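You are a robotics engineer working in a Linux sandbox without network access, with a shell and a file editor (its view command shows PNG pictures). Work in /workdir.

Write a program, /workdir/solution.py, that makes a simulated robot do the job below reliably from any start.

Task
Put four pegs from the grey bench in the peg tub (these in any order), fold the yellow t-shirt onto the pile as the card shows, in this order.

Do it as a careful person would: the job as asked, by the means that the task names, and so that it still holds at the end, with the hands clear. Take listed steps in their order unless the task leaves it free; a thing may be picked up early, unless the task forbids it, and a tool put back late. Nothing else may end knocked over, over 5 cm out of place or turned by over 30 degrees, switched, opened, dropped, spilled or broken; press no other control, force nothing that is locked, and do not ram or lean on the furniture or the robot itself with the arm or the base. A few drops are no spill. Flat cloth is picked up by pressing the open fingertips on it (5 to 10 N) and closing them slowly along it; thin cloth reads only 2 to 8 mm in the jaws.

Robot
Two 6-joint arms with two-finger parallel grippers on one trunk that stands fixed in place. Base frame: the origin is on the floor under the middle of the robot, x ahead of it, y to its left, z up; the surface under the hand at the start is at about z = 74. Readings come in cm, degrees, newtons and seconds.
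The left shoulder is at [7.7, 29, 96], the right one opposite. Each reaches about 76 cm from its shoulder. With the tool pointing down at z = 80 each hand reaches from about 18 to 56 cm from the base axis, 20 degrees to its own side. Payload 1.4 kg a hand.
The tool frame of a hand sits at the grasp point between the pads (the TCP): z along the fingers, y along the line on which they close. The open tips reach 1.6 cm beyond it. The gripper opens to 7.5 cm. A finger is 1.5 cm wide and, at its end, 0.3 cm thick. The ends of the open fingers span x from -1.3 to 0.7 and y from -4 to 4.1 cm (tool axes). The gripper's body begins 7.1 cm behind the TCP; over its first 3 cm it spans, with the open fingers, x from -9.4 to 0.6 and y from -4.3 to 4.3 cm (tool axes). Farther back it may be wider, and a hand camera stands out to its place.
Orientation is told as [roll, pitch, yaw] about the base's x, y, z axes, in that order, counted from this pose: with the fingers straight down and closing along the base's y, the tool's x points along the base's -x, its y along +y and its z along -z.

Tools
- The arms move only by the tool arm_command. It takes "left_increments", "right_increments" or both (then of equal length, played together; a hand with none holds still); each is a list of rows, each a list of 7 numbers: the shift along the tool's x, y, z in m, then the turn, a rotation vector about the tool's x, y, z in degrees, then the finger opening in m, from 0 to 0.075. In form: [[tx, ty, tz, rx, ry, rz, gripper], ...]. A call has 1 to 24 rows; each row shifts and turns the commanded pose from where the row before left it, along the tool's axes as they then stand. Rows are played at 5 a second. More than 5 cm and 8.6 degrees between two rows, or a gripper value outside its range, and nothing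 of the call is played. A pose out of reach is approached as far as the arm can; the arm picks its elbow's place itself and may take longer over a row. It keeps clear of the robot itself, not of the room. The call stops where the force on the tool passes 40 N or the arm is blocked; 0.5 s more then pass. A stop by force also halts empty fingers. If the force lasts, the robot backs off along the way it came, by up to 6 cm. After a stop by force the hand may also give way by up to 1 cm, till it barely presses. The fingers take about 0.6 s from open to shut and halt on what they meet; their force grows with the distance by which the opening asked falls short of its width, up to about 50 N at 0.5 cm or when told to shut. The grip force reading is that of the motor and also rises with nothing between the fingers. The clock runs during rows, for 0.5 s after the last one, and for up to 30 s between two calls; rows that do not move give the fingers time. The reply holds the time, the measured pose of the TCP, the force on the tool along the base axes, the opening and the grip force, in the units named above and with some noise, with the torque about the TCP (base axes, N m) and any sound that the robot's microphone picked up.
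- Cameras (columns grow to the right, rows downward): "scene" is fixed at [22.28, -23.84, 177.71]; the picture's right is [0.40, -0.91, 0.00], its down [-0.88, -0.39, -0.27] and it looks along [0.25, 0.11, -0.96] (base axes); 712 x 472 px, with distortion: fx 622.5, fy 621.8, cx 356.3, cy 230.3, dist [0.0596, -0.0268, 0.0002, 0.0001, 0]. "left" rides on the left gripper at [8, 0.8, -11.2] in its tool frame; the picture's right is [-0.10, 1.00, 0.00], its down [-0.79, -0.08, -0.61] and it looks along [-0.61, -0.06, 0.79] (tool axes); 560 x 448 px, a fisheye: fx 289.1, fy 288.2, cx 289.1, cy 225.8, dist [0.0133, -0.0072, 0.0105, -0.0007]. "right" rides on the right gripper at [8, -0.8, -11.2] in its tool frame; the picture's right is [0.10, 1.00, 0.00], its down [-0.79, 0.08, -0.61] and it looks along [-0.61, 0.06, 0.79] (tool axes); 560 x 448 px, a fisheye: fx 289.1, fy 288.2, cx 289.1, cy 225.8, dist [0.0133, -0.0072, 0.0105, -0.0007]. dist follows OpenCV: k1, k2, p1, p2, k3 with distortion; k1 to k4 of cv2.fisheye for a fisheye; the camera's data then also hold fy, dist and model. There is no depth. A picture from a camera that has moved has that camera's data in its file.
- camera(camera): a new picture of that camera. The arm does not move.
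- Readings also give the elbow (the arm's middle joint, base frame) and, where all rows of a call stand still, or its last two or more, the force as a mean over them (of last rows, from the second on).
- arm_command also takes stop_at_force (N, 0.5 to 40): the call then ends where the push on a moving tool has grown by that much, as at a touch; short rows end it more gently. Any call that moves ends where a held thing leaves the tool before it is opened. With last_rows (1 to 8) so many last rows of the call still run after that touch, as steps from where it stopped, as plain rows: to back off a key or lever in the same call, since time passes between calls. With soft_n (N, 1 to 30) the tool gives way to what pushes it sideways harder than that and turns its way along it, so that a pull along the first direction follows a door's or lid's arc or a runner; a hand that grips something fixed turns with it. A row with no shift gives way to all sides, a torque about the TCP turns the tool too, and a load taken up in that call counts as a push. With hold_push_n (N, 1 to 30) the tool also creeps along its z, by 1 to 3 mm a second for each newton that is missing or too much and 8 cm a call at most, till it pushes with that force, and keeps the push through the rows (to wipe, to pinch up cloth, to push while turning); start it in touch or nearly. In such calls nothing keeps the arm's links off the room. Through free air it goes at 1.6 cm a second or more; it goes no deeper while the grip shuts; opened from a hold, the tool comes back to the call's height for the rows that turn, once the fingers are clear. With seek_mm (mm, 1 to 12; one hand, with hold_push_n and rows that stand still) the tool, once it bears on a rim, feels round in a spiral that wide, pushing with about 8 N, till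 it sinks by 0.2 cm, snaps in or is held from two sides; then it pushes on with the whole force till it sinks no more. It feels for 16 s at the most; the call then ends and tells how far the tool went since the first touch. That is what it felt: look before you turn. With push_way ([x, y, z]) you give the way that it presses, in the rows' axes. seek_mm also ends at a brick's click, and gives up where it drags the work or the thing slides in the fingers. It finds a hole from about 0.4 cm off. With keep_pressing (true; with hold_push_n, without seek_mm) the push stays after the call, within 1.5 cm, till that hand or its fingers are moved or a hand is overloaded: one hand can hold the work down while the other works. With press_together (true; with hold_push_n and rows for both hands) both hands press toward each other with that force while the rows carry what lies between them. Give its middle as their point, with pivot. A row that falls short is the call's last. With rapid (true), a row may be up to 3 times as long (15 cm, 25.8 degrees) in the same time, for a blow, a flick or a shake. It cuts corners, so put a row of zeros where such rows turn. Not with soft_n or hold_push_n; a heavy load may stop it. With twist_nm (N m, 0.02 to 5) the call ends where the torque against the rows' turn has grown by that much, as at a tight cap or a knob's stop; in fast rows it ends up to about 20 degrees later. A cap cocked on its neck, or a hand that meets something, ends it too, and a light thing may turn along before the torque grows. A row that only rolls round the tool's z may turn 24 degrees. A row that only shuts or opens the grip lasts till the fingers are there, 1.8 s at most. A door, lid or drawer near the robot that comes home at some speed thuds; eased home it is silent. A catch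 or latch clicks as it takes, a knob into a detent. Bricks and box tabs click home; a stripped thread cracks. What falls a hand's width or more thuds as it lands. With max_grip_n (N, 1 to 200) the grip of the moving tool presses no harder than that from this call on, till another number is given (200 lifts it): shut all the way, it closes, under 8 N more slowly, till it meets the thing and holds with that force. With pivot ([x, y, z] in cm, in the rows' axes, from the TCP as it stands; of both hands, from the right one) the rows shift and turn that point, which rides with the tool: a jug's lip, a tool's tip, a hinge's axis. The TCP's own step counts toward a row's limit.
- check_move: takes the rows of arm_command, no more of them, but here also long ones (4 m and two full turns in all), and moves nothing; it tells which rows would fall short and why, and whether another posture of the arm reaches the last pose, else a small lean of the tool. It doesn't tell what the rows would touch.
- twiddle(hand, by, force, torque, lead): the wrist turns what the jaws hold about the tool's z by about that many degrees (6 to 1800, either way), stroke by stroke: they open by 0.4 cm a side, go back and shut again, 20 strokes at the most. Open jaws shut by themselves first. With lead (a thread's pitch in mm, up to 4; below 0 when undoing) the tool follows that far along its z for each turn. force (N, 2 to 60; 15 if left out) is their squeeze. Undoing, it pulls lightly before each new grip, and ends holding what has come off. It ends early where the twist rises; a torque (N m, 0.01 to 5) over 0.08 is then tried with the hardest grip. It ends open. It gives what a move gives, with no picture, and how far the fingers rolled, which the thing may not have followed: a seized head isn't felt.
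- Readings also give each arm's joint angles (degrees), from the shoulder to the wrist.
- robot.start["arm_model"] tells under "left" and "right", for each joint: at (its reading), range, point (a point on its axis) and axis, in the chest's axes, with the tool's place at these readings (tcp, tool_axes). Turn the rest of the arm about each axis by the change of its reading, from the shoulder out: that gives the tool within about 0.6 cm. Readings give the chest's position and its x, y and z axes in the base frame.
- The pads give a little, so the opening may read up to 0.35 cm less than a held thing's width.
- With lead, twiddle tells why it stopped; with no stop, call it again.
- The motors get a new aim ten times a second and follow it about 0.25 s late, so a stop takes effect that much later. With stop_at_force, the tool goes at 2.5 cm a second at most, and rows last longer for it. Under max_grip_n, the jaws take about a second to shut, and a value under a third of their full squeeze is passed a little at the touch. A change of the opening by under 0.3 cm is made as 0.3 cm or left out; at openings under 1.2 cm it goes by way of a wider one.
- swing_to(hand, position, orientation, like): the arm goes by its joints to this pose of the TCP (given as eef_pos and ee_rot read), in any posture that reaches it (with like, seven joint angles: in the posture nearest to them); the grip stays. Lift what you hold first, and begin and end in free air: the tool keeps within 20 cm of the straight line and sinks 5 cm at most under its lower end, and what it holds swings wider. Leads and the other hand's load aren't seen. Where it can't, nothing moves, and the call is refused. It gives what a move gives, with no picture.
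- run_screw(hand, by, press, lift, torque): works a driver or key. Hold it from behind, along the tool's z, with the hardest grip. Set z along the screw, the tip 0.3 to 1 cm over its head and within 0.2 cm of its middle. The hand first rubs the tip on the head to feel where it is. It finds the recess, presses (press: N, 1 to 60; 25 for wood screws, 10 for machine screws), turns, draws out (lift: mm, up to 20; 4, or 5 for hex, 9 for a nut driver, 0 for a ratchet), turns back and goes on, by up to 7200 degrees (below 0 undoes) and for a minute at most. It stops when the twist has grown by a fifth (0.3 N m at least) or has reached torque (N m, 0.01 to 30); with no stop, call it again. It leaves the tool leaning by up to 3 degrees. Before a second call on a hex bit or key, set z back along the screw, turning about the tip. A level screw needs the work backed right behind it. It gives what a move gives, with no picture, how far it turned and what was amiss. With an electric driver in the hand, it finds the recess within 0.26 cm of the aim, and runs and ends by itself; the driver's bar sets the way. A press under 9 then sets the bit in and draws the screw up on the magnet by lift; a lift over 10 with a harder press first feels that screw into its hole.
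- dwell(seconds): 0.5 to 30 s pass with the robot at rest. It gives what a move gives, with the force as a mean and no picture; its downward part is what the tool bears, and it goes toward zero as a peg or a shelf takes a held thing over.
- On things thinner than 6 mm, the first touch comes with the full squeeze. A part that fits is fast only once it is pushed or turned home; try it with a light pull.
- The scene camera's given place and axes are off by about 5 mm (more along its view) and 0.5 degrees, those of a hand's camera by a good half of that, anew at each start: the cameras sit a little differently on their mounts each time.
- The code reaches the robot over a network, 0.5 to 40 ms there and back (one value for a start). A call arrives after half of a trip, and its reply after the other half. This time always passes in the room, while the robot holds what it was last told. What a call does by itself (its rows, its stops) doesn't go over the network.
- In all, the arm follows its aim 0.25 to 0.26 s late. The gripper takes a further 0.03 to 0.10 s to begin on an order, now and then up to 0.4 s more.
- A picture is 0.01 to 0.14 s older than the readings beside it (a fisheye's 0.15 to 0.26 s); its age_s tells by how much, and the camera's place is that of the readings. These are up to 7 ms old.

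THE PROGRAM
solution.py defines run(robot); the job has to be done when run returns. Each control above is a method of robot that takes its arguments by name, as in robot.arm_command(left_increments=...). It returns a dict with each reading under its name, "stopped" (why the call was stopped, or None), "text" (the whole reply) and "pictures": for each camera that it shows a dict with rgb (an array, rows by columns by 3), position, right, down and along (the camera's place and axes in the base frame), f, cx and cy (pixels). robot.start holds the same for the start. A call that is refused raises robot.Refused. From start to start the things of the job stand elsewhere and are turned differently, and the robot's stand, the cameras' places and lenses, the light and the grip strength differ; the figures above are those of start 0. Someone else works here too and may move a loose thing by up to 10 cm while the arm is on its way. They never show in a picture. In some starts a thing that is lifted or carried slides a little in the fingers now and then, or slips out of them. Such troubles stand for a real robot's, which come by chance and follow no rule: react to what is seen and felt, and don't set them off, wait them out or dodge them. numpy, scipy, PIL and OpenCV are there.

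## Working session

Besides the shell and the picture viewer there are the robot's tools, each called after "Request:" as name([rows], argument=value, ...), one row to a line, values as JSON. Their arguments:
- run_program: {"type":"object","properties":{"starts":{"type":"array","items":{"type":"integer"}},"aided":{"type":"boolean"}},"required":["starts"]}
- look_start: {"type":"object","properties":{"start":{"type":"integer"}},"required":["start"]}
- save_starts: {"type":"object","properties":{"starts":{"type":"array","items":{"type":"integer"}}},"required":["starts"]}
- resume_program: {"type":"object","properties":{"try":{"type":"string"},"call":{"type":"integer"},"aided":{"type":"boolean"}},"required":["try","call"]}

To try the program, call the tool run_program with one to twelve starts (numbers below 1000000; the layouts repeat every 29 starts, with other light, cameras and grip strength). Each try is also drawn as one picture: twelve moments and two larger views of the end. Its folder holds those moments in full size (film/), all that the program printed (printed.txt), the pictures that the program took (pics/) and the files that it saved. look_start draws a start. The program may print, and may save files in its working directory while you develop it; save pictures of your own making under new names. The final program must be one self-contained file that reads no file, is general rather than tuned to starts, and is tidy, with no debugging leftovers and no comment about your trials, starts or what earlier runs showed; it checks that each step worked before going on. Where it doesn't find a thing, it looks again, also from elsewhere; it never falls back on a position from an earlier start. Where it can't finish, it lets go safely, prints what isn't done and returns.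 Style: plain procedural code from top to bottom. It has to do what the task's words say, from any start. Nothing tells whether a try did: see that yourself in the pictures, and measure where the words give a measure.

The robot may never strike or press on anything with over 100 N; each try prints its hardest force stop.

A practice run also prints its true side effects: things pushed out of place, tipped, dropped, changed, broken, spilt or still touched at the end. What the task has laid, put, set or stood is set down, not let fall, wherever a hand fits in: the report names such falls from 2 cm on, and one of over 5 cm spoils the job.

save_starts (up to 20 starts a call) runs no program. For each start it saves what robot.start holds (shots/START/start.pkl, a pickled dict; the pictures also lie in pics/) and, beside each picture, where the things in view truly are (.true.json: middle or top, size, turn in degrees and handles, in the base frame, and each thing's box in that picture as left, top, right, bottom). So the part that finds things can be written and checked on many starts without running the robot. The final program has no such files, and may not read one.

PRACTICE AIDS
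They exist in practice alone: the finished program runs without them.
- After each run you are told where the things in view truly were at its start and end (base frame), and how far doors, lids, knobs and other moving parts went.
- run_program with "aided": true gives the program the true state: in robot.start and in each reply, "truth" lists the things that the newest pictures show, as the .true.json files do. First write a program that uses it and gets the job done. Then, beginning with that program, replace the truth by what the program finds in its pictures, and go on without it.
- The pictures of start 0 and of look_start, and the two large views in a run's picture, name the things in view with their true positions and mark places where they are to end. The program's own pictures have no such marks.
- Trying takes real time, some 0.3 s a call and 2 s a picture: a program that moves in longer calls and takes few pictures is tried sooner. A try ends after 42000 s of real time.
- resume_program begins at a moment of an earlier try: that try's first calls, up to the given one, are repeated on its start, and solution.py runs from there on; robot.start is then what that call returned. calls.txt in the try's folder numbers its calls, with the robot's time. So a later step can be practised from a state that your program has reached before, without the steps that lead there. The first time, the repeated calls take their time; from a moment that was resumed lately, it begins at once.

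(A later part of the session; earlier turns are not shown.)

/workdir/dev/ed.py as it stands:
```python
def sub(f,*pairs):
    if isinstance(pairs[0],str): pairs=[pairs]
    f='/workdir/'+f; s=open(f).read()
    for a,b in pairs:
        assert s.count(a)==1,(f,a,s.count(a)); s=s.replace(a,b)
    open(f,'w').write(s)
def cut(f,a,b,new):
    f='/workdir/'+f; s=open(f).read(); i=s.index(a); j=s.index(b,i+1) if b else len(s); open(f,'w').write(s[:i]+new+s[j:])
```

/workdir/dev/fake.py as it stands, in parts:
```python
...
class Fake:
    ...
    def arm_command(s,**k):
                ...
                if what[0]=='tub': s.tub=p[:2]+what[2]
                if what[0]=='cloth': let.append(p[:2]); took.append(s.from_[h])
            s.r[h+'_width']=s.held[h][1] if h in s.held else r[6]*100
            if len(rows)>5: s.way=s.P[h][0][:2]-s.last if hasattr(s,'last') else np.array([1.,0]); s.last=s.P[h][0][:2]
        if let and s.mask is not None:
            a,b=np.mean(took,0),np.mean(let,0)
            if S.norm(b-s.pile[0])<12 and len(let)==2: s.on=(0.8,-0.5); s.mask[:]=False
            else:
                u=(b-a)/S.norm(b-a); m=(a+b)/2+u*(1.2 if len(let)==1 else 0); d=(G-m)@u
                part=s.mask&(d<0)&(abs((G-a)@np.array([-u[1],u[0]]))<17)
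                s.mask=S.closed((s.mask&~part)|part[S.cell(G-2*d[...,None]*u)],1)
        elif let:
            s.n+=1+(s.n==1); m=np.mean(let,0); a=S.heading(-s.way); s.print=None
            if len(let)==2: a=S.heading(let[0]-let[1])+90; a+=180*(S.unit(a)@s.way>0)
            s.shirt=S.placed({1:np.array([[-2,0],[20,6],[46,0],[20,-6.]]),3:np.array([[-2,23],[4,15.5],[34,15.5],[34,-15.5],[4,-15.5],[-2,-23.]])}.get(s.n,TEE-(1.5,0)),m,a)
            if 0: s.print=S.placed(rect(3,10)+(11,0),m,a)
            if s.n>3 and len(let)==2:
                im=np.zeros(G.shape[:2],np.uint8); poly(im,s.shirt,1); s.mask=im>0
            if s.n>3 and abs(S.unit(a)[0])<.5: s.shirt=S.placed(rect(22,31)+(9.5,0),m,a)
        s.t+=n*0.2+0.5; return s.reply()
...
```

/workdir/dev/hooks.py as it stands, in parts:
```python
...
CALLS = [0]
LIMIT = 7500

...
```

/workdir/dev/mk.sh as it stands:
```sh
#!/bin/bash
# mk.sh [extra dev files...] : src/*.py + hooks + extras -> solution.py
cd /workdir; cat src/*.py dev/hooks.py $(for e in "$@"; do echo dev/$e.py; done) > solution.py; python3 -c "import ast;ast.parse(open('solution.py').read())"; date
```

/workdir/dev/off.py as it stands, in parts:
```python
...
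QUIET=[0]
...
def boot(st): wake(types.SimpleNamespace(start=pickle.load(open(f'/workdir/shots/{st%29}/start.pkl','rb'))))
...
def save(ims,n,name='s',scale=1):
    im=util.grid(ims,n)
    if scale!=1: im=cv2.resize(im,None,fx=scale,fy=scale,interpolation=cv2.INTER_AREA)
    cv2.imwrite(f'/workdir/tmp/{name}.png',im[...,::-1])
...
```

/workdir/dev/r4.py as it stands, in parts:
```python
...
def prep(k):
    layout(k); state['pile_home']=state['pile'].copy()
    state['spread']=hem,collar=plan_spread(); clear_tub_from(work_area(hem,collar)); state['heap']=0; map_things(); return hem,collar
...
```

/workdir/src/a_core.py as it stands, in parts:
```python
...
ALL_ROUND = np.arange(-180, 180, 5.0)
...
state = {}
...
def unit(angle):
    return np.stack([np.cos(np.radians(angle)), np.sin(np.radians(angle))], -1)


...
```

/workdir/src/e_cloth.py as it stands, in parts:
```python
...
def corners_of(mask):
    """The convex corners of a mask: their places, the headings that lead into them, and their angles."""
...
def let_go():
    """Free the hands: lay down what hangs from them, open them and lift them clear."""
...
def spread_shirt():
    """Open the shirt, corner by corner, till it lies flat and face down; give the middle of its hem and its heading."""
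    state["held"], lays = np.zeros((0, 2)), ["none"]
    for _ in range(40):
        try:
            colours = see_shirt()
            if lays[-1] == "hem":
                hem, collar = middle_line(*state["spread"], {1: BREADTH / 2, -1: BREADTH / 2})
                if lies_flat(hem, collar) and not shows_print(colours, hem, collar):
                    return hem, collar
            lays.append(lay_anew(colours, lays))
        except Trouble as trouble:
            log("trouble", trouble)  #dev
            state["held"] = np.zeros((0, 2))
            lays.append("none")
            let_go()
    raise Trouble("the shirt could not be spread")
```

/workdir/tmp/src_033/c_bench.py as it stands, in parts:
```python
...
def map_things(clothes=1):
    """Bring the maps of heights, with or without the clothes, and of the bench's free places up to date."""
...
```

```bash
cd /workdir; cat src/d_pegs.py; cat dev/r4.py; cat dev/off.py; cat dev/cl.py
```

```text
# ---------------------------------------------------------------- the pegs and their tub

def drop_ways(hand, held, axes, yaw, count, shift=(0, 1.1), solver=tilted):
    """Postures over the tub and in it that lay the peg level, for grips with the TCP this far from under the peg."""
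    facing = bearing(hand, state["tub"])
    spot = at(placed(vec(shift) * (1, (-1) ** count), state["tub"], facing)[0], BENCH + (1.7 if count else 0.8))
    spin = turned(UP * (facing - yaw)[..., None])
    tcp = spot + (spin @ held[..., None])[..., 0]
    return np.stack([solver(hand, tcp + height * UP, spin @ axes) for height in (5, 0)], -2)


def grip_places(pegs):
    """The three best places for the pads on the first of these pegs, clear of the others, and their costs."""
    (peg, angle), *others = pegs
    shift, aside = choices((0, 1.3, -1.3, 2.4, -2.4), (0, 0.7, -0.7))
    pads = placed(np.stack([shift, aside], 1), peg, angle)
    cost = 6 * abs(shift) + 15 * abs(aside)
    tips = placed(np.stack(choices((-0.7, 0.7), (-2, 2)), 1), pads, angle)
    for other in others:
        spine = placed(np.stack(choices(np.linspace(-3.2, 3.2, 9), 0), 1), *other)
        cost += 40 * short_of(norm(tips[:, :, None] - spine).min((1, 2)), 1.6)
    best = np.argsort(cost)[:3]
    return pads[best], cost[best]


def plan_peg(hand, pegs, count):
    """The cost of the best grip on the first peg, postures over and at it, the opening, and the grip for drop_ways."""
    peg, angle = pegs[0]
    flip, twist, lean, side, which = choices((0, 180), (0, 15, -15, 30, -30, 45, -45), np.arange(-48, 49, 4),
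                                             (0, 10, -10, 20, -20), range(3))
    pads, cost = (values[which.astype(int)] for values in grip_places(pegs))
    yaw = angle + flip + twist
    axes = turned(at(unit(yaw), 0) * side[:, None]) @ tool(yaw, lean)
    opening = PEG_OPENING + 0.05 * abs(twist)
    tcp = at(pads - axes[:, :2, 2], BENCH + 0.3 + tip_drop(axes, opening))
    held = tcp - at(peg + ((pads - peg) @ unit(angle + 90))[:, None] * unit(angle + 90), BENCH)
    ways = np.concatenate([np.stack([solve(hand, tcp + height * UP, axes) for height in (4, 0)], 1),
                           drop_ways(hand, held, axes, yaw, count, solver=solve)], 1)
    on_cloth = np.max([depth(state["shirt"])[cell(pads + way * unit(yaw + 90))] for way in (-2, 2)], 0)
    cost += 0.6 * abs(twist) + 0.3 * abs(lean) + 1.2 * abs(side) + 10 * np.clip(on_cloth + 1, 0, 2)
    cost += 15 * short_of(headroom(hand, ways).min(1), 0.5) + 0.5 * short_of(ways[..., 2], 45).max(1)
    best = np.nan_to_num(cost, nan=np.inf).argmin()
    return np.nan_to_num(cost[best], nan=np.inf), ways[best, :2], opening[best], (held[best], axes[best], yaw[best])


def pegs_near(place):
    """A finder for the peg that lies at a place, followed by the others in view."""
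    def find(view):
        pegs = sorted(find_pegs(view) + find_pegs(view, pairs=True), key=lambda peg: norm(peg[0] - place))
        return pegs if pegs and norm(pegs[0][0] - place) < 3 else None
    return find


def stow_peg(peg, count):
    """Take the peg that was seen here and lay it in the tub, which holds so many already."""
    hand = min(HANDS, key=lambda hand: plan_peg(hand, [peg], count)[0] - 20 * (hand == state.get("peg_hand")))
    state["peg_hand"] = hand
    pegs = seek(hand, pegs_near(peg[0]), peg[0], "a peg")
    cost, (over, down), opening, held = plan_peg(hand, pegs, count)
    log("peg", hand, *pegs[0], cost, [t["centre"] for t in true("peg") if norm(t["centre"][:2] - peg[0]) < 3])  #dev
    if cost > 190:
        raise Trouble("a peg is out of reach")
    travel({hand: over}, opening=opening)
    move({hand: [down]}, step=2, rest=1)
    grip([hand], 0)
    if width(hand) < 1.0:
        grip([hand], opening)
        press({hand: shifted(hand, down, -1.1 * UP)}, 0.9)
        down = shifted(hand, aim_joints(hand), UP)
        move({hand: [down]})
        grip([hand], 0)
    log("took", width(hand), lag(hand))  #dev
    if not 1.0 < width(hand) < 3.6:
        raise Trouble("a peg was missed")
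    move({hand: [over]})
    try:
        state["tub"] = seek(hand, find_tub, state["tub"], "the tub")
        log("tub", state["tub"], width(hand), [t["centre"] for t in true("peg tub")])  #dev
        map_things()
        above, inside = drop_ways(hand, *held, count)
        if width(hand) < 1.0 or np.isnan([above, inside]).any():
            raise Trouble("a peg could not be brought to the tub")
        travel({hand: above})
    except Trouble:
        if width(hand) > 1.0:
            travel({hand: over})
            move({hand: [down]}, step=2)
        raise
    for shift in ((0, -1.1), (-1.2, 0), (1.2, 0), (0, 2.2), None):
        move({hand: [inside]}, step=2, rest=2)
        log("drop", lag(hand))  #dev
        if lag(hand)[2] < 1.2 or shift is None:
            break
        ways = drop_ways(hand, *held, count, shift)
        if not np.isnan(ways).any():
            move({hand: [above]}, {hand: ways[:1]})
            above, inside = ways
    grip([hand], width(hand) + 0.9, rest=1)
    move({hand: [above]}, step=3)


def loose_pegs(views, pairs):
    """The pegs that these pictures show on the bench, those seen most often first."""
    seen = [peg for view in views for peg in find_pegs(view, pairs) if state["free_of_tub"][cell(peg[0])] > -1]
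    pegs = []
    while seen:
        groups = [[other for other in seen if norm(other[0] - peg[0]) < 2] for peg in seen]
        best = max(range(len(seen)), key=lambda k: len(groups[k]))
        if len(groups[best]) > 1:
            pegs.append(seen[best])
        seen = [peg for peg in seen if norm(peg[0] - seen[best][0]) >= 2]
    return pegs


def stow_pegs(views):
    """Put the pegs in the tub, and look again till none is left on the bench."""
    count = 0
    for again in range(6):
        pegs = loose_pegs(views, pairs=False)
        if count < PEGS and not pegs:
            pegs = loose_pegs(views, pairs=True)
        log("pegs", count, *[peg[0] for peg in pegs])  #dev
        if count >= PEGS and not pegs:
            return
        count = min(count, max(PEGS - len(pegs), 0))
        for peg in pegs:
            try:
                stow_peg(peg, count)
                count += 1
            except Trouble as trouble:
                log("trouble", trouble)  #dev
                let_go()
        tub = state["tub"]
        views = sweep("left", (25, -10, -45)) + sweep("right", (50, 15, -20) if again % 2 else (35, 0))
        views += views_of(nearest_hand(tub), tub, ((100, 0, 0), (100, 60, 0)))
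    raise Trouble("not all four pegs are in the tub")


def plan_slide(hand, goal):
    """Postures that hold the tub by its rim on its way to this place: on the bench, just off it, and over it."""
    round_by, flip, side, lean = choices(np.arange(0, 360, 15), (90, -90), (0, 10, 20), np.arange(-48, 49, 6))
    axes = turned(at(unit(round_by + 90), 0) * side[:, None]) @ tool(round_by + flip, lean)
    rim = at((TUB_RADIUS - 0.3) * unit(round_by), BENCH + TUB_HEIGHT - 1.2) - 0.5 * axes[..., 2]
    tcp = at(np.linspace(state["tub"], goal, 5), 0) + rim[:, None]
    ways = np.stack([solve(hand, tcp + height * UP, axes[:, None]) for height in (0, 0.7, 5)], 1)
    able = ~np.isnan(ways).any((1, 2, 3))
    cost = (0.5 * abs(lean) + abs(side - 6) + np.clip(40 - ways[..., 2], 0, None).max((1, 2)))[able]
    cost[headroom(hand, ways[able]).min((1, 2)) < 0.3] = np.inf
    return ways[able][cost.argmin()] if np.isfinite(cost).any() else None


def slide_tub(goals, costs):
    """Take the tub by its rim to the cheapest of these places that it can go to."""
    room = np.minimum(state["free_of_tub"], -depth(state["shirt"]))[cell(np.linspace(state["tub"], goals, 12, axis=1))]
    clear = room.min(1) > min(room[0, 0], TUB_RADIUS + 1) - 1
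    options = [(costs[k] + 0.1 * far, hand, goals[k]) for k in np.flatnonzero(clear) for hand in HANDS
               for far in [max(norm(place - BASE[hand][:2]) for place in (goals[k], state["tub"]))] if far < 71]
    for _, hand, goal in sorted(options, key=lambda option: option[0])[:40]:
        if plan_slide(hand, goal) is not None:
            state["tub"] = seek(hand, find_tub, state["tub"], "the tub")
            ways = plan_slide(hand, goal)
            if ways is not None:
                break
    else:
        raise Trouble("the tub has no free way")
    down, carried, over = ways
    travel({hand: over[0]}, opening=3.2)
    move({hand: down[:1]}, step=2, rest=1)
    grip([hand], 0, rest=2, max_grip_n=20)
    log("rim", hand, width(hand), state["tub"], goal, down[0])  #dev
    try:
        move({hand: carried[:1]}, {hand: carried[1:]}, {hand: [(down[-1] + carried[-1]) / 2]}, step=2.5, rest=1)
    finally:
        grip([hand], 2, rest=1, max_grip_n=200)
        state["tub"] = state["tub"] + (aim_point(hand) - pose_of(hand, down[0])[0])[:2]
        rise([hand], 6)
        map_things()
        state["tub"] = seek(hand, find_tub, state["tub"], "the tub")
        map_things()


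def clear_tub_from(area):
    """Set the tub aside, away from the pile, if it stands near this area."""
    away = -depth(area)
    far = np.min([norm(GRID - BASE[hand][:2]) for hand in HANDS], 0)
    cost = 0.1 * norm(GRID - state["home"]) - 0.15 * norm(GRID - state["pile"][:2]) - np.minimum(away, 20)
    cost += np.clip(far - 60, 0, None) + np.clip(28 - far, 0, None)
    goals = GRID[::4, ::4][state["free_of_tub"][::4, ::4] > TUB_RADIUS + 1.5]
    for _ in range(2):
        better = goals[cost[cell(goals)] < cost[cell(state["tub"])] - 3]
        if away[cell(state["tub"])] > TUB_RADIUS + 7 or not len(better):
            return
        try:
            slide_tub(better, cost[cell(better)])
        except Trouble as trouble:
            log("trouble", trouble)  #dev
            return


def put_tub_back():
    goals = np.vstack([state["home"], GRID[::8, ::8][state["free_of_tub"][::8, ::8] > TUB_RADIUS + 1]])
    for attempt in range(5):
        state["tub"] = seek(nearest_hand(state["tub"]), find_tub, state["tub"], "the tub")
        off = norm(state["tub"] - state["home"])
        if off < 2.5 + 0.5 * attempt:
            return
        better = goals[norm(goals - state["home"]) < off - 1]
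        slide_tub(better, norm(better - state["home"]))
    raise Trouble("the tub is not back in its place")
from maps import *
import off
QUIET[0]=1
def slide(goals,costs):
    room = np.minimum(state["free_of_tub"], -depth(state["shirt"]))[cell(np.linspace(state["tub"], goals, 12, axis=1))]
    clear = room.min(1) > min(room[0, 0], TUB_RADIUS + 1) - 1
    options = [(costs[k] + 0.1 * far, hand, goals[k]) for k in np.flatnonzero(clear) for hand in HANDS for far in [max(norm(place - BASE[hand][:2]) for place in (goals[k], state["tub"]))] if far < 71]
    for _, hand, goal in sorted(options, key=lambda option: option[0])[:40]:
        if plan_slide(hand, goal) is not None: state['tub']=goal; map_things(); return
    raise Trouble('no way')
off.slide_tub=slide
def prep(k):
    layout(k); state['pile_home']=state['pile'].copy()
    state['spread']=hem,collar=plan_spread(); clear_tub_from(work_area(hem,collar)); state['heap']=0; map_things(); return hem,collar
if __name__=='__main__':
  np.set_printoptions(precision=1,suppress=True,linewidth=200)
  for k in map(int,sys.argv[1:]):
    hem,collar=prep(k)
    m,tr=plan_hem_lay(); P=hold_points(m,tr,26)
    print(k,hem,collar,state['tub'])
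    for h in HANDS:
        for mg in (0.3,-.7):
            J=postures(h,P[h],0*P[h][:,0]+wrap(tr,180),mg); print(h,mg,P[h][-1],norm(P[h][-1,:2]-BASE[h][:2]).round(),np.isnan(J[:,0])*1)
    draw=np.clip(max(24.5-(hem+38.4*unit(collar))[0], LENGTH-4-brink_from(hem,collar)),0,9)
    fold=hem+(20-draw)*unit(collar); state['shirt']=covered(placed(rect(22,19)+(11,0),fold,collar)); print('fold',fold)
    for a in (-20,0,20,40):
        print(a); 
        for x in range(62,30,-4): print(x,''.join('#' if plan_turn(fold,collar,BENCH,np.r_[x,y,a,21,17.3]) else '.' for y in range(-4,-42,-4)))
"""offline access to src/*"""
import sys,glob,pickle,time,types; sys.path.insert(0,'/workdir/dev')
import util
for f in sorted(glob.glob('/workdir/src/*.py')): exec(compile(open(f).read(),f,'exec'))
QUIET=[0]
def log(*a):
    if not QUIET[0]: print(*[np.round(x, 1).tolist() if isinstance(x, (np.ndarray, np.floating, float)) else x for x in a])
def boot(st): wake(types.SimpleNamespace(start=pickle.load(open(f'/workdir/shots/{st%29}/start.pkl','rb'))))
def views10(st):
    import an10
    boot(st); V,pegs=an10.load(st); out=[]
    for h,tag,cam,rj,aj,oj in V:
        if tag=='quick': continue
        place,frame=state['mount'][h]; axes=frame_of(cam)@frame.T
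        out.append(dict(cam,hand=h,tag=tag,motors=solve(h,cam['position']-axes@place,axes,limited=False),hidden=SHUT_FINGERS,other=oj))
    return out,pegs
def show(colours): return np.clip(np.exp(colours)*130,0,255).astype(np.uint8)
def px(xy):
    r,c=cell(np.asarray(xy,float)[...,:2]); return np.stack([c,r],-1).astype(np.int32)
def save(ims,n,name='s',scale=1):
    im=util.grid(ims,n)
    if scale!=1: im=cv2.resize(im,None,fx=scale,fy=scale,interpolation=cv2.INTER_AREA)
    cv2.imwrite(f'/workdir/tmp/{name}.png',im[...,::-1])
import zlib,os,re
def load_run(run,st):
    """views of a run with pictures, state offsets set from log"""
    d=f'/workdir/runs/{run}_start{st}'; boot(st)
    V=pickle.load(open(d+'/views.pkl','rb')); F=sorted((f for f in glob.glob(d+'/pics/*.png') if not os.path.basename(f).startswith('000')),key=lambda f:int(os.path.basename(f).split('_')[0]))
    assert len(V)==len(F),(len(V),len(F))
    import json
    for h in HANDS:
        p=json.load(open(d+f'/pics/000_{h}.json')); p={k:np.array(v) if isinstance(v,list) else v for k,v in p.items()}
    F=[f for v,f in zip(V,F) if v]; V=[v for v in V if v]
    for v,f in zip(V,F): v['rgb']=cv2.imread(f)[...,::-1].copy(); v['call']=int(os.path.basename(f).split('_')[0])-1
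    m=re.search(r'(\d+):.*calibrated \d+ \S+ (\[.*?\]) (\[.*?\])',open(d+'/log.txt').read())
    if m:
        x=np.array(eval(m[2])).reshape(2,9)
        for h,e in zip(HANDS,x): state['offsets'][h],state['skew'][h]=e[:6],e[6:]
        state['pile_top']=eval(m[3])[2]; state['cal_call']=int(m[1])
    for h in HANDS:
        S=[v for v in V[:14] if v['hand']==h]
        if S: learn_tint(S)
    return V
def load_ck(run,st,name='known'):
    boot(st); saved=pickle.loads(zlib.decompress(open(f'/workdir/runs/{run}_start{st}/ck_{name}.pkl','rb').read()))
    state.update({k: v for k, v in saved.items() if k not in ('aim', 'opening', 'kept', 'truth')}); state['card']=state['card'].astype(float); map_things()
"""compact cloth log: cl.py run starts"""
import sys,re
for st in sys.argv[2:]:
    t=open(f'/workdir/runs/{sys.argv[1]}_start{st}/log.txt').read().split('checkpoint pegs')[-1]; out=f'== {st}'
    for l in t.split('\n'):
        m=re.match(r'(\d+):\d+/(\d+) (.*)',l)
        if not m:
            if 'Error' in l or 'Trouble:' in l: out+=' '+l[-70:]
            continue
        s=m[3]
        if s.startswith('seen'): out+=f'\n{s.split()[1]}@{m[1]}/{m[2]} a{s.split()[3]}'
        elif not re.match('press|span|creep|STOP|lay two 40 |hem 0|Traceback|pile|carry',s): out+=' | '+re.sub(r'(\.\d)\d+',r'\1',s)[:75]
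    print(out)
```

```bash
cd /workdir; cat > dev/t1.py <<'E'
from off import *
np.set_printoptions(precision=1,suppress=True,linewidth=200)
boot(0); saved=pickle.loads(zlib.decompress(open('/workdir/tmp/f0/ck_pegs.pkl','rb').read()))
state.update({k: v for k, v in saved.items() if k not in ('aim', 'opening', 'kept', 'truth')}); state['card']=state['card'].astype(float); map_things()
ims=[]
for n in (3,4,5):
    im,m,t,c=pickle.loads(zlib.decompress(open(f'/workdir/tmp/f0/top{n:02d}.pkl','rb').read())); ims.append(im)
    print(corners_of(m))
save(ims,3,scale=.6)
E
python3 dev/t1.py
```

```text
(array([[ 63.9,  16.7],
       [ 28.8,  23.4],
       [ 28.8, -20.1],
       [ 63.9, -13.7]]), array([-135. ,  -67.2,   69. ,  135. ]), array([104.1,  55.2,  53. , 104.1]))
(array([[ 94.2,  24.7],
       [ 86.7,  20. ],
       [ 61.1,  16.2],
       [ 61.1, -14.2],
       [ 69.2, -14.2],
       [ 99.9,   2.9]]), array([-104.6,  -20.1,  -45. ,   45. ,  141.8,  143.7]), array([ 98.7, 116.8, 104.1, 104.1,  89.7, 110.8]))
(array([[ 94.5,  24.6],
       [ 87.1,  20.2],
       [ 84.8,  15.7],
       [ 99.7,   2.8],
       [100. ,  17.2]]), array([-104.7,  -18.9,  -13.4,  139.8, -151.3]), array([ 98.4, 126.6,  86.2, 107. , 130.5]))
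```

```bash
cd /workdir; python3 - <<'E'
import sys; sys.path.insert(0,'dev')
from ed import *
sub('dev/fake.py',("a+=180*(S.unit(a)@s.way>0)","a+=180*((S.unit(a)[0]>0)==(s.n>3))"))
sub('src/e_cloth.py',("""            lays.append("none")
            let_go()
""","""            lays.append("none")
            let_go()
            if lays[-6:] == ["none"] * 6:
                raise
"""))
E
dev/mk.sh; cd dev; (python3 fake.py 0 & python3 fake.py 12; wait); tail -n 70 ../tmp/f0/log.txt | cut -c1-200; grep -c . ../tmp/f12/log.txt; tail -n 5 ../tmp/f12/log.txt | cut -c1-200
```

```text
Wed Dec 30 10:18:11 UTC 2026
Stopped, as the shirt is not on the bench. Not done: fold the shirt; lay the shirt on the pile; put the pile and the tub back.
12 1841
Stopped, as the shirt is not on the bench. Not done: fold the shirt; lay the shirt on the pile; put the pile and the tub back.
0 1826
379:457/41 shut 0.3
394:480/42 seen 8 area 534 0.2 80.5
394:480/42 edges [[-6.8,-6.8,-6.8,-5.8,-6.8,-8.0,-4.5],[7.0,7.0,7.0,5.5,6.0,7.2,-2.5]]
394:480/42 checkpoint sides
394:480/42 hem fold [-5.8,5.6] [[62.2,6.7],[62.5,-4.6]] 3.0 True True
400:488/43 shifts [-0.2,0.5,0.0] [-0.2,-0.5,0.0]
402:490/43 press [0.0,0.0,0.7,0.6,-0.2] [-0.0,-0.0,0.7,0.6,-0.5]
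403:491/43 shut 0.3 0.3
415:515/43 seen 9 area 284 0.2 80.5
415:515/43 packet [44.1,1.2] 177.6 15.6 [[-7.0,-7.0,-7.2,-7.2,-7.8,-8.2,-0.0,-0.0],[7.2,7.5,7.0,8.0,8.5,9.5,0.0,0.0]] [[13.5,0.0,0.2,0.0,10.0],[17.8,18.2,18.0,17.8,17.5]]
415:515/43 checkpoint hem
423:530/44 seen 10 area 285 0.2 80.5
423:530/44 strip right [45.0,1.0] -90.0 68.0 -7.2
426:532/44 shifts [0.0,0.0,0.0]
428:534/44 press [-0.0,-0.0,0.4,0.4,-0.5]
429:535/44 shut 0.3
443:558/45 seen 11 area 276 0.2 80.5
443:558/45 strip left [49.2,29.2] -100.0 52.0 -5.2
446:560/45 shifts [0.2,0.2,0.0]
448:563/45 press [-0.0,-0.0,0.5,0.5,-0.2]
449:563/45 shut 0.3
462:580/46 seen 12 area 155 0.2 80.5
462:580/46 strip left [49.2,29.2] -100.0 52.0 -5.2
465:584/46 shifts [0.2,1.0,0.0]
467:587/46 press [-0.0,-0.0,0.7,0.6,-0.2]
468:588/46 shut 0.3
479:605/47 seen 13 area 204 0.2 80.5
479:605/47 strip left [49.2,29.2] -100.0 52.0 -5.2
482:608/47 shifts [0.2,0.2,0.0]
484:610/47 press [0.0,-0.0,0.7,0.6,-0.2]
485:611/47 shut 0.3
495:626/48 seen 14 area 142 0.2 80.5
495:626/48 strip left [49.2,29.2] -100.0 52.0 -5.2
498:629/48 shifts [0.0,0.0,0.0]
500:631/48 press [-0.0,-0.0,0.4,0.4,-0.2]
501:632/48 shut 0.3
511:648/48 seen 15 area 91 0.2 80.5
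511:648/49 strip left [49.2,29.2] -100.0 52.0 -5.2
514:650/49 shifts [0.2,-0.2,0.0]
516:653/49 press [0.0,0.0,0.6,0.6,-0.2]
517:653/49 shut 0.3
527:669/49 seen 16 area 73 0.2 80.5
527:669/49 strip left [49.2,29.2] -100.0 52.0 -5.2
530:672/50 shifts [0.0,0.2,0.0]
532:674/50 press [-0.0,0.0,0.5,0.5,-0.2]
533:675/50 shut 0.3
543:690/50 seen 17 area 66 0.2 80.5
543:690/50 strip left [49.2,29.2] -100.0 52.0 -5.2
546:693/50 shifts [0.2,0.0,0.0]
548:695/51 press [-0.0,-0.0,0.7,0.6,-0.2]
549:696/51 shut 0.3
727:884/62 trouble the shirt is not on the bench
906:1071/74 trouble the shirt is not on the bench
1085:1258/85 trouble the shirt is not on the bench
1264:1445/97 trouble the shirt is not on the bench
1443:1632/109 trouble the shirt is not on the bench
1622:1818/121 trouble the shirt is not on the bench
1626:1822/121 Traceback (most recent call last):
  File "/workdir/solution.py", line 1974, in run
    fold, collar = fold_shirt()
                   ~~~~~~~~~~^^
  File "/workdir/solution.py", line 1736, in fold_shirt
    hem, collar = spread_shirt()
                  ~~~~~~~~~~~~^^
  File "/workdir/solution.py", line 1572, in spread_shirt
    colours = see_shirt()
  File "/workdir/solution.py", line 1061, in see_shirt
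    raise Trouble("the shirt is not on the bench")
sol.Trouble: the shirt is not on the bench

142
    colours = see_shirt()
  File "/workdir/solution.py", line 1061, in see_shirt
    raise Trouble("the shirt is not on the bench")
sol.Trouble: the shirt is not on the bench
```

```bash
cd /workdir; python3 - <<'E'
import sys; sys.path.insert(0,'dev')
from ed import *
sub('dev/fake.py',("u*(1.2 if len(let)==1 else 0)","u*((1.2 if a[0]>52 else -0.5) if len(let)==1 else 0)"))
sub('dev/hooks.py',("LIMIT = 7500","LIMIT = 5600"))
E
dev/mk.sh; cd dev; (python3 fake.py 0 & python3 fake.py 12; wait); tail -n 42 ../tmp/f0/log.txt | cut -c1-160; grep -c . ../tmp/f12/log.txt; tail -n 5 ../tmp/f12/log.txt | cut -c1-200
```

```text
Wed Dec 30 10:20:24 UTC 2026
12 674
Stopped, as the pile is not back in its place. Not done: put the pile and the tub back.
0 624
415:515/44 dock [43.0,-28.8] 0.0 45.7
417:520/44 press [0.0,-0.0,1.0,1.0,-0.5]
418:523/44 dragged right [63.3,-67.6] [-7.4,14.2] [-0.0,-0.0,1.0]
422:526/44 pile [56.9,-55.4] 178.7 22.5 18.5
422:526/44 slid ('t-sh', [53.1, -33.8, 76.2], None, 80.5, [[62.0, -27.2, 75.0], [43.9, -24.8, 74.5], [43.3, -39.2, 75.5], [56.7, -42.6, 75.7]])
424:528/44 press [-0.0,-0.0,1.0,1.0,-0.5]
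425:530/44 dragged right [56.9,-55.4] [-7.4,14.2] [0.0,0.0,1.0]
429:533/45 pile [50.6,-42.6] 1.3 22.4 18.5
429:533/45 slid ('t-sh', [53.1, -33.8, 76.2], None, 80.5, [[62.0, -27.2, 75.0], [43.9, -24.8, 74.5], [43.3, -39.2, 75.5], [56.7, -42.6, 75.7]])
431:536/45 press [0.0,0.0,1.0,1.0,-0.5]
432:538/45 dragged right [50.6,-42.6] [-7.7,14.0] [0.0,-0.0,1.0]
436:541/45 pile [43.7,-30.1] 0.0 22.2 18.5
436:541/45 slid ('t-sh', [53.1, -33.8, 76.2], None, 80.5, [[62.0, -27.2, 75.0], [43.9, -24.8, 74.5], [43.3, -39.2, 75.5], [56.7, -42.6, 75.7]])
436:541/45 checkpoint docked
442:550/46 shifts [0.8,0.2,0.0] [0.5,0.2,0.0]
444:552/46 press [0.0,-0.0,0.3,0.6,-0.2] [-0.0,0.0,0.3,0.6,-0.5]
445:553/46 shut 0.3 0.3
449:563/46 laid [-0.0,-0.0,-0.0] [0.0,0.0,-0.0] 0.3 0.3
459:577/46 seen 10 area 405 0.2 80.5
459:577/46 stack ('t-sh', [53.1, -33.8, 76.2], None, 80.5, [[62.0, -27.2, 75.0], [43.9, -24.8, 74.5], [43.3, -39.2, 75.5], [56.7, -42.6, 75.7]])
459:577/46 off [0.8,-0.5,0.0,0.0,0.0]
459:577/46 checkpoint pile
462:584/47 pushed right [35.2,53.4,86.8,52.8,107.8,-52.8] 266.9 [5.1,-13.1,-3.1,0.0,0.0] [-0.0,0.0,0.0]
470:592/47 seen 11 area 415 0.2 80.5
470:592/47 stack ('t-sh', [53.1, -33.8, 76.2], None, 80.5, [[62.0, -27.2, 75.0], [43.9, -24.8, 74.5], [43.3, -39.2, 75.5], [56.7, -42.6, 75.7]])
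470:592/47 pile now [48.1,-42.1,-3.2,22.2,18.5]
473:601/47 pushed right [17.4,50.8,91.8,45.5,110.5,-67.8] 248.6 [5.2,-13.0,-18.2,0.0,0.0] [0.0,0.0,0.0]
481:608/48 seen 12 area 407 0.2 80.5
481:608/48 stack ('t-sh', [53.1, -33.8, 76.2], None, 80.5, [[62.0, -27.2, 75.0], [43.9, -24.8, 74.5], [43.3, -39.2, 75.5], [56.7, -42.6, 75.7]])
481:608/48 pile now [56.1,-53.6,-17.7,22.2,18.5]
484:615/48 pushed right [-20.3,29.7,142.3,-38.0,88.1,-1.8] -3.7 [7.5,-7.6,13.9,0.0,0.0] [-0.0,0.0,0.0]
492:621/48 seen 13 area 408 0.2 80.5
492:621/48 stack ('t-sh', [53.1, -33.8, 76.2], None, 80.5, [[62.0, -27.2, 75.0], [43.9, -24.8, 74.5], [43.3, -39.2, 75.5], [56.7, -42.6, 75.7]])
492:621/48 pile now [60.7,-61.3,-8.7,22.2,18.5]
492:621/48 Traceback (most recent call last):
  File "/workdir/solution.py", line 1981, in run
    push_pile_home(off)
    ~~~~~~~~~~~~~~^^^^^
  File "/workdir/solution.py", line 1954, in push_pile_home
    raise Trouble("the pile is not back in its place")
sol.Trouble: the pile is not back in its place

125
495:639/47 pushed right [-40.6,28.7,141.2,-29.1,63.7,-28.5] -7.5 [3.4,-1.6,-4.9,0.0,0.0] [-0.0,0.0,0.0]
506:647/48 seen 13 area 406 0.2 80.5
506:647/48 stack ('t-sh', [53.2, -33.0, 76.2], None, 80.5, [[64.2, -31.2, 75.0], [49.2, -20.7, 74.5], [42.0, -33.3, 75.5], [52.4, -42.4, 75.6]])
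506:647/48 pile now [55.7,-55.4,-4.4,22.2,18.5]
516:660/48 rim left 0.3 [66.1,32.4] [66.8,4.1] [9.9,58.1,69.3,33.9,99.3,-80.5]
```

```bash
cd /workdir; cat dev/maps.py; cat > dev/r6.py <<'E'
from r4 import *
QUIET[0]=0
np.set_printoptions(precision=1,suppress=True,linewidth=200)
for k in map(int,sys.argv[1:]):
    print('==',k); hem,collar=prep(k); print('tub',state['home'],state['tub'],'pile',state['pile'])
    for f,a in [(plan_lay,(s,)) for s in (33,40,46,51)]+[(plan_strip,(h,t)) for h,t in (('left',ALL_ROUND),('right',ALL_ROUND),('left',-90+np.arange(-30,31,5.)),('right',90+np.arange(-30,31,5.)),('right',-90+np.arange(-30,31,5.)),('left',90+np.arange(-30,31,5.)))]:
        try: f(*a)
        except Trouble as t: print(f.__name__,a[0],t)
E
python3 dev/r6.py 20 28 5 7 10 9 4 16 27
```

```text
from off import *
def layout(k,name='known'):
    st=87+k
    run=[r for r in ('029','028','027') if os.path.exists(f'/workdir/runs/{r}_start{st}/ck_{name}.pkl')][0]
    load_ck(run,st,name)
    f=f'/workdir/tmp/card{k}.pkl'
    if not os.path.exists(f):
        import off
        c,q=[a.astype(np.float32) for a in pickle.load(open(f'/workdir/tmp/mos{k}.pkl','rb'))]
        real=off.mosaic; off.mosaic=lambda v,z:(c,q); old=state['bench']; learn_bench(None); off.mosaic=real
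        pickle.dump((state['card'].astype(np.float16),(state['bench']|old)&(state['card']==0)),open(f,'wb'))
    card,state['bench']=pickle.load(open(f,'rb')); state['card']=card.astype(float); state['home']=state['tub']; map_things()
def picture(k):
    im=np.zeros(GRID_X.shape+(3,),np.uint8); im[state['bench']]=110; im[state['card']>0]=220; im[state['shirt']]=(200,160,40)
    im[(state['obstacles']<0)&(state['card']==0)]=(40,140,80); im[norm(GRID-state['tub'])<TUB_RADIUS]=(200,30,30); im[on_plate(GRID)]=(30,30,90)
    for h in HANDS: im[abs(norm(GRID-BASE[h][:2])-64)<.25]=(0,255,255)
    cv2.putText(im,str(k),(120,90),0,1.6,(255,255,255),3)
    return im
def poly(im,P,col,closed=True): cv2.polylines(im,[px(P)],closed,col,3)
def rect(a,b): return np.array([[a,b],[a,-b],[-a,-b],[-a,b]])/2
if __name__=='__main__':
    ims=[]
    for k in range(29):
        layout(k); ims.append(picture(k)[30:450,60:])
    save(ims,5,scale=.52)
== 20
spread at [67.0, 2.5] 180.0 9.199999809265137
tub [55.7  3.6] [54. 43.] pile [ 52.6 -44.6  18.7  20.7  17.3]
lay two 33 [34.8, -5.5] 5.0 33.0 -2.9
lay two 40 [34.8, -5.5] 5.0 33.0 -2.1
lay two 46 [34.8, 8.0] 0.0 33.0 -2.6
lay two 51 [34.8, 8.0] 0.0 33.0 -2.6
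strip left [43.2, 31.0] -90.0 52.0 -5.6
strip right [44.8, -28.8] 95.0 52.0 -4.9
strip left [44.2, 30.2] -90.0 52.0 -5.6
strip right [41.5, -28.2] 90.0 52.0 -5.5
strip right [41.5, 17.5] -90.0 52.0 -3.8
strip left [42.0, -14.8] 90.0 60.0 -6.1
== 28
spread at [66.2, 2.8] 177.5 11.699999809265137
tub [55.2 42.9] [55.2 42.9] pile [ 47.  -29.9  -4.1  21.3  17.9]
lay two 33 [34.0, 6.0] -5.0 33.0 -2.3
lay two 40 [34.2, 7.0] -5.0 33.0 -1.7
lay two 46 [34.2, 7.0] -5.0 33.0 -0.5
lay two 51 [33.2, 9.5] 0.0 36.0 2.0
strip left [48.5, -7.8] 100.0 68.0 -5.1
strip right [40.8, 14.8] -55.0 52.0 5.0
strip left [42.0, 34.8] -80.0 52.0 -4.6
strip right [63.8, -17.2] 120.0 52.0 2.4
strip right [39.5, 19.0] -60.0 60.0 4.8
strip left [41.8, -11.2] 90.0 68.0 -6.3
== 5
spread at [68.0, 0.2] 180.0 9.199999809265137
tub [67.4  2.1] [66. 28.] pile [ 48.  -59.5 -14.7  21.7  18.2]
lay two 33 [34.5, -3.0] 5.0 33.0 -2.0
lay two 40 [34.5, -3.0] 5.0 33.0 -1.7
lay two 46 [34.5, -3.0] 5.0 33.0 -1.4
lay two 51 [34.5, -3.0] 5.0 33.0 -1.3
strip left [59.5, 20.0] -115.0 52.0 -3.1
strip right [53.5, -42.5] 100.0 68.0 -6.8
strip left [43.8, 28.2] -90.0 52.0 -5.5
strip right [56.0, -43.2] 100.0 68.0 -6.8
strip right [46.5, 4.5] -75.0 68.0 -6.7
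strip left [40.0, -18.0] 80.0 52.0 -1.8
== 7
spread at [60.0, 9.8] 150.0 9.300000190734863
tub [44.5 29.1] [65. 42.] pile [ 32.9 -40.8   0.   21.   17.7]
lay two 33 [32.5, 30.2] -30.0 33.0 -5.3
lay two 40 [24.2, 19.2] 0.0 36.0 -4.9
lay two 46 [24.2, 19.2] 0.0 36.0 -4.9
lay two 51 [24.2, 19.2] 0.0 36.0 -4.6
strip left [33.2, 43.8] -95.0 68.0 -6.9
strip right [53.8, -30.2] 115.0 68.0 -5.7
strip left [33.2, 41.5] -90.0 68.0 -7.2
strip right [35.5, -24.0] 90.0 52.0 -5.5
strip right [31.2, 21.8] -70.0 68.0 -6.2
strip left [29.0, -22.2] 90.0 68.0 -7.0
== 10
spread at [56.2, 2.2] 180.0 10.199999809265137
tub [38.7 17.6] [66. 33.] pile [ 51.3 -55.6 -14.5  20.9  17.6]
lay two 33 [24.8, 14.8] -5.0 33.0 -7.0
lay two 40 [23.5, 5.0] 0.0 33.0 -6.7
lay two 46 [23.5, 5.0] 0.0 33.0 -6.7
lay two 51 [23.5, 5.0] 0.0 33.0 -6.7
strip left [42.5, 34.0] -105.0 68.0 -6.5
strip right [31.0, -42.8] 90.0 68.0 -7.1
strip left [43.0, 33.0] -105.0 68.0 -6.6
strip right [30.8, -42.2] 90.0 68.0 -7.1
strip right [35.8, 16.2] -90.0 68.0 -7.4
strip left [31.2, -20.2] 70.0 60.0 -5.9
== 9
spread at [64.2, -0.2] 162.5 6.800000190734863
tub [ 34.2 -13.4] [66. 26.] pile [ 41.1 -59.4  -3.8  21.1  17.6]
lay two 33 [25.5, 2.5] -5.0 39.0 -11.2
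lay two 40 [25.5, 2.5] -5.0 39.0 -10.7
lay two 46 [25.8, -1.0] 0.0 36.0 -10.8
lay two 51 [25.8, -2.0] 0.0 36.0 -10.8
strip left [34.8, 21.2] -95.0 52.0 -5.3
strip right [34.8, -42.0] 90.0 68.0 -7.1
strip left [48.8, 26.5] -110.0 60.0 -5.7
strip right [35.5, -39.0] 90.0 68.0 -7.2
strip right [37.8, 16.5] -90.0 60.0 -6.5
strip left [31.0, -22.0] 85.0 52.0 -5.1
== 4
spread at [59.8, -18.2] 220.0 21.600000381469727
tub [ 61.3 -27.4] [56.  3.] pile [  7.5 -67.9 -46.6  21.6  17.9]
lay two 33 [32.2, -33.8] 20.0 33.0 4.4
lay two 40 [32.2, -33.8] 20.0 33.0 11.8
lay two 46 [32.2, -33.8] 20.0 33.0 19.6
lay two 51 [27.8, -34.2] 10.0 33.0 26.1
strip left [29.0, -29.0] 50.0 52.0 32.7
strip right [47.8, -9.0] -100.0 68.0 -6.4
plan_strip left there is no room to lay the shirt out
strip right [29.2, -62.5] 75.0 60.0 -5.3
strip right [45.2, -11.2] -100.0 68.0 -6.7
strip left [35.0, -31.2] 60.0 52.0 46.6
== 16
spread at [66.2, -9.5] 225.0 24.600000381469727
tub [ 63.1 -22.9] [59.  8.] pile [  3.4 -68.  -42.   21.   17.6]
lay two 33 [33.2, -33.8] 25.0 33.0 5.1
lay two 40 [31.5, -29.2] 20.0 33.0 14.1
lay two 46 [32.0, -27.0] 10.0 33.0 22.0
lay two 51 [27.2, -28.8] 5.0 36.0 31.0
strip left [31.5, -29.2] 50.0 52.0 26.2
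strip right [44.2, -12.0] -110.0 68.0 -6.4
plan_strip left there is no room to lay the shirt out
strip right [26.0, -63.0] 70.0 68.0 -4.7
strip right [44.2, -12.0] -110.0 68.0 -6.4
strip left [34.8, -29.5] 60.0 52.0 33.4
== 27
spread at [62.0, -14.0] 230.0 31.100000381469727
tub [ 63.9 -32.1] [59. -2.] pile [  3.2 -69.9 -39.9  21.3  17.9]
lay two 33 [33.5, -38.2] 30.0 33.0 11.2
lay two 40 [31.8, -37.0] 20.0 33.0 23.3
lay two 46 [29.2, -35.0] 15.0 33.0 34.3
lay two 51 [29.2, -35.0] 15.0 33.0 42.8
strip left [35.2, -31.8] 55.0 52.0 67.2
strip right [40.0, -18.8] -100.0 68.0 -2.6
plan_strip left there is no room to lay the shirt out
strip right [34.2, -61.2] 75.0 52.0 -1.6
strip right [46.8, -14.8] -105.0 68.0 -3.4
strip left [32.5, -33.5] 60.0 52.0 74.4
```

```bash
cd /workdir; cat dev/r5.py; grep -h "pushed\|pile now" runs/03[0-3]*/log.txt | cut -c1-170 | head -40
```

```text
from r4 import *
np.set_printoptions(precision=1,suppress=True,linewidth=200)
class Done(Exception): pass
OUT=[]
def nop(*a,**k): pass
for n in ('park','travel','move','press','rise','tell'): setattr(off,n,nop)
off.lag=lambda h:np.zeros(3)
rl=off.log
def lg(*a):
    global last
    if a[0]=='dragged': last=state['pile']+np.r_[a[3]*.9,0,0,0]; last[2]+=np.clip(wrap(G[1]-last[2]),-16,16); OUT.append('D'+a[1][0])
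    if a[0]=='pushed': OUT.append(f'P{a[1][0]}{a[3]:.0f}:{norm(a[4][:2]):.0f}')
    if a[0]=='dock': G[:]=a[1],a[2]; OUT.append(f'dock{a[1].round()}{a[2]}')
G=[0,0]; off.log=lg
off.seek=lambda *a:last
def ss():
    state['shirt']=covered(placed(rect(22,18),state['pile'][:2],state['pile'][2])); return state['pile'].copy()
off.see_stack=ss
for k in map(int,sys.argv[1:]):
    t=time.time(); OUT[:]=[k]
    try:
        hem,collar=prep(k); m,tr=plan_hem_lay(); P=hold_points(m,tr,26)
        OUT+=[hem.round(),state['tub'].round(),'lay',gap({h:postures(h,P[h],0*P[h][:,0]+wrap(tr,180),-.7) for h in HANDS}).min().round(),'home',state['pile'][:3].round()]
        draw=np.clip(max(24.5-(hem+38.4*unit(collar))[0], LENGTH-4-brink_from(hem,collar)),0,9)
        fold=hem+(20-draw)*unit(collar); state['shirt']=covered(placed(rect(22,19)+(11,0),fold,collar))
        fetch_pile(fold,collar); ss(); push_pile_home(np.zeros(5)); OUT.append((state['pile']-state['pile_home'])[:3].round())
    except Trouble as e: OUT+=[e,state['pile'][:3].round()]
    print(*OUT,round(time.time()-t),flush=True)
778:1208/5858 pushed right [24.7,54.7,82.5,51.1,110.5,-67.4] 260.6 [-0.5,-14.0,-13.0,0.0,0.0] [-0.2,-0.1,0.3]
786:1217/5869 pile now [44.8,-49.7,-17.6,20.6,17.4]
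789:1226/5894 pushed right [4.8,54.6,82.8,51.4,110.3,-66.0] 260.6 [0.1,-14.0,8.1,0.0,0.0] [0.0,-0.1,0.3]
797:1236/5905 pile now [42.7,-63.7,-1.5,20.6,17.4]
800:1244/5927 pushed right [-16.1,39.6,113.0,21.6,111.3,-105.7] 257.4 [2.2,-8.3,-11.2,0.0,0.0] [-0.2,-0.2,0.7]
808:1254/5943 pile now [45.1,-72.5,-7.4,20.6,17.4]
811:1259/5954 pushed right [-70.7,48.2,95.0,11.8,50.0,-54.0] -9.4 [3.5,0.4,-2.0,0.0,0.0] [-0.1,-0.3,0.3]
819:1267/5967 pile now [48.1,-72.5,-10.5,20.6,17.4]
538:885/3555 pushed right [34.9,57.6,76.9,58.5,107.9,-53.1] 267.6 [1.6,-13.9,-2.4,0.0,0.0] [-0.0,0.2,0.2]
546:894/3579 pile now [43.2,-41.9,-8.2,21.0,17.8]
549:902/3615 pushed right [18.3,46.9,98.5,44.9,109.6,-61.7] 267.6 [2.9,-10.9,5.8,0.0,0.0] [-0.1,-0.0,0.3]
557:912/3636 pile now [45.1,-53.0,-6.7,21.0,17.8]
537:852/3389 pushed right [24.4,48.2,95.5,40.5,111.6,-78.8] 285.7 [2.3,-12.2,1.7,0.0,0.0] [0.0,0.3,0.0]
545:862/3399 pile now [50.2,-48.8,15.6,21.2,17.7]
709:1181/5355 pushed right [29.4,50.1,91.7,39.7,112.0,-86.1] 294.2 [2.1,-13.8,-1.6,0.0,0.0] [0.3,-0.1,0.6]
717:1191/5373 pile now [53.6,-46.0,25.3,21.0,17.3]
720:1198/5402 pushed right [8.3,44.4,101.4,17.3,133.5,66.3] 294.2 [1.0,-13.5,-1.1,0.0,0.0] [0.7,0.3,0.6]
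728:1206/5422 pile now [59.7,-58.6,36.4,21.0,17.3]
```

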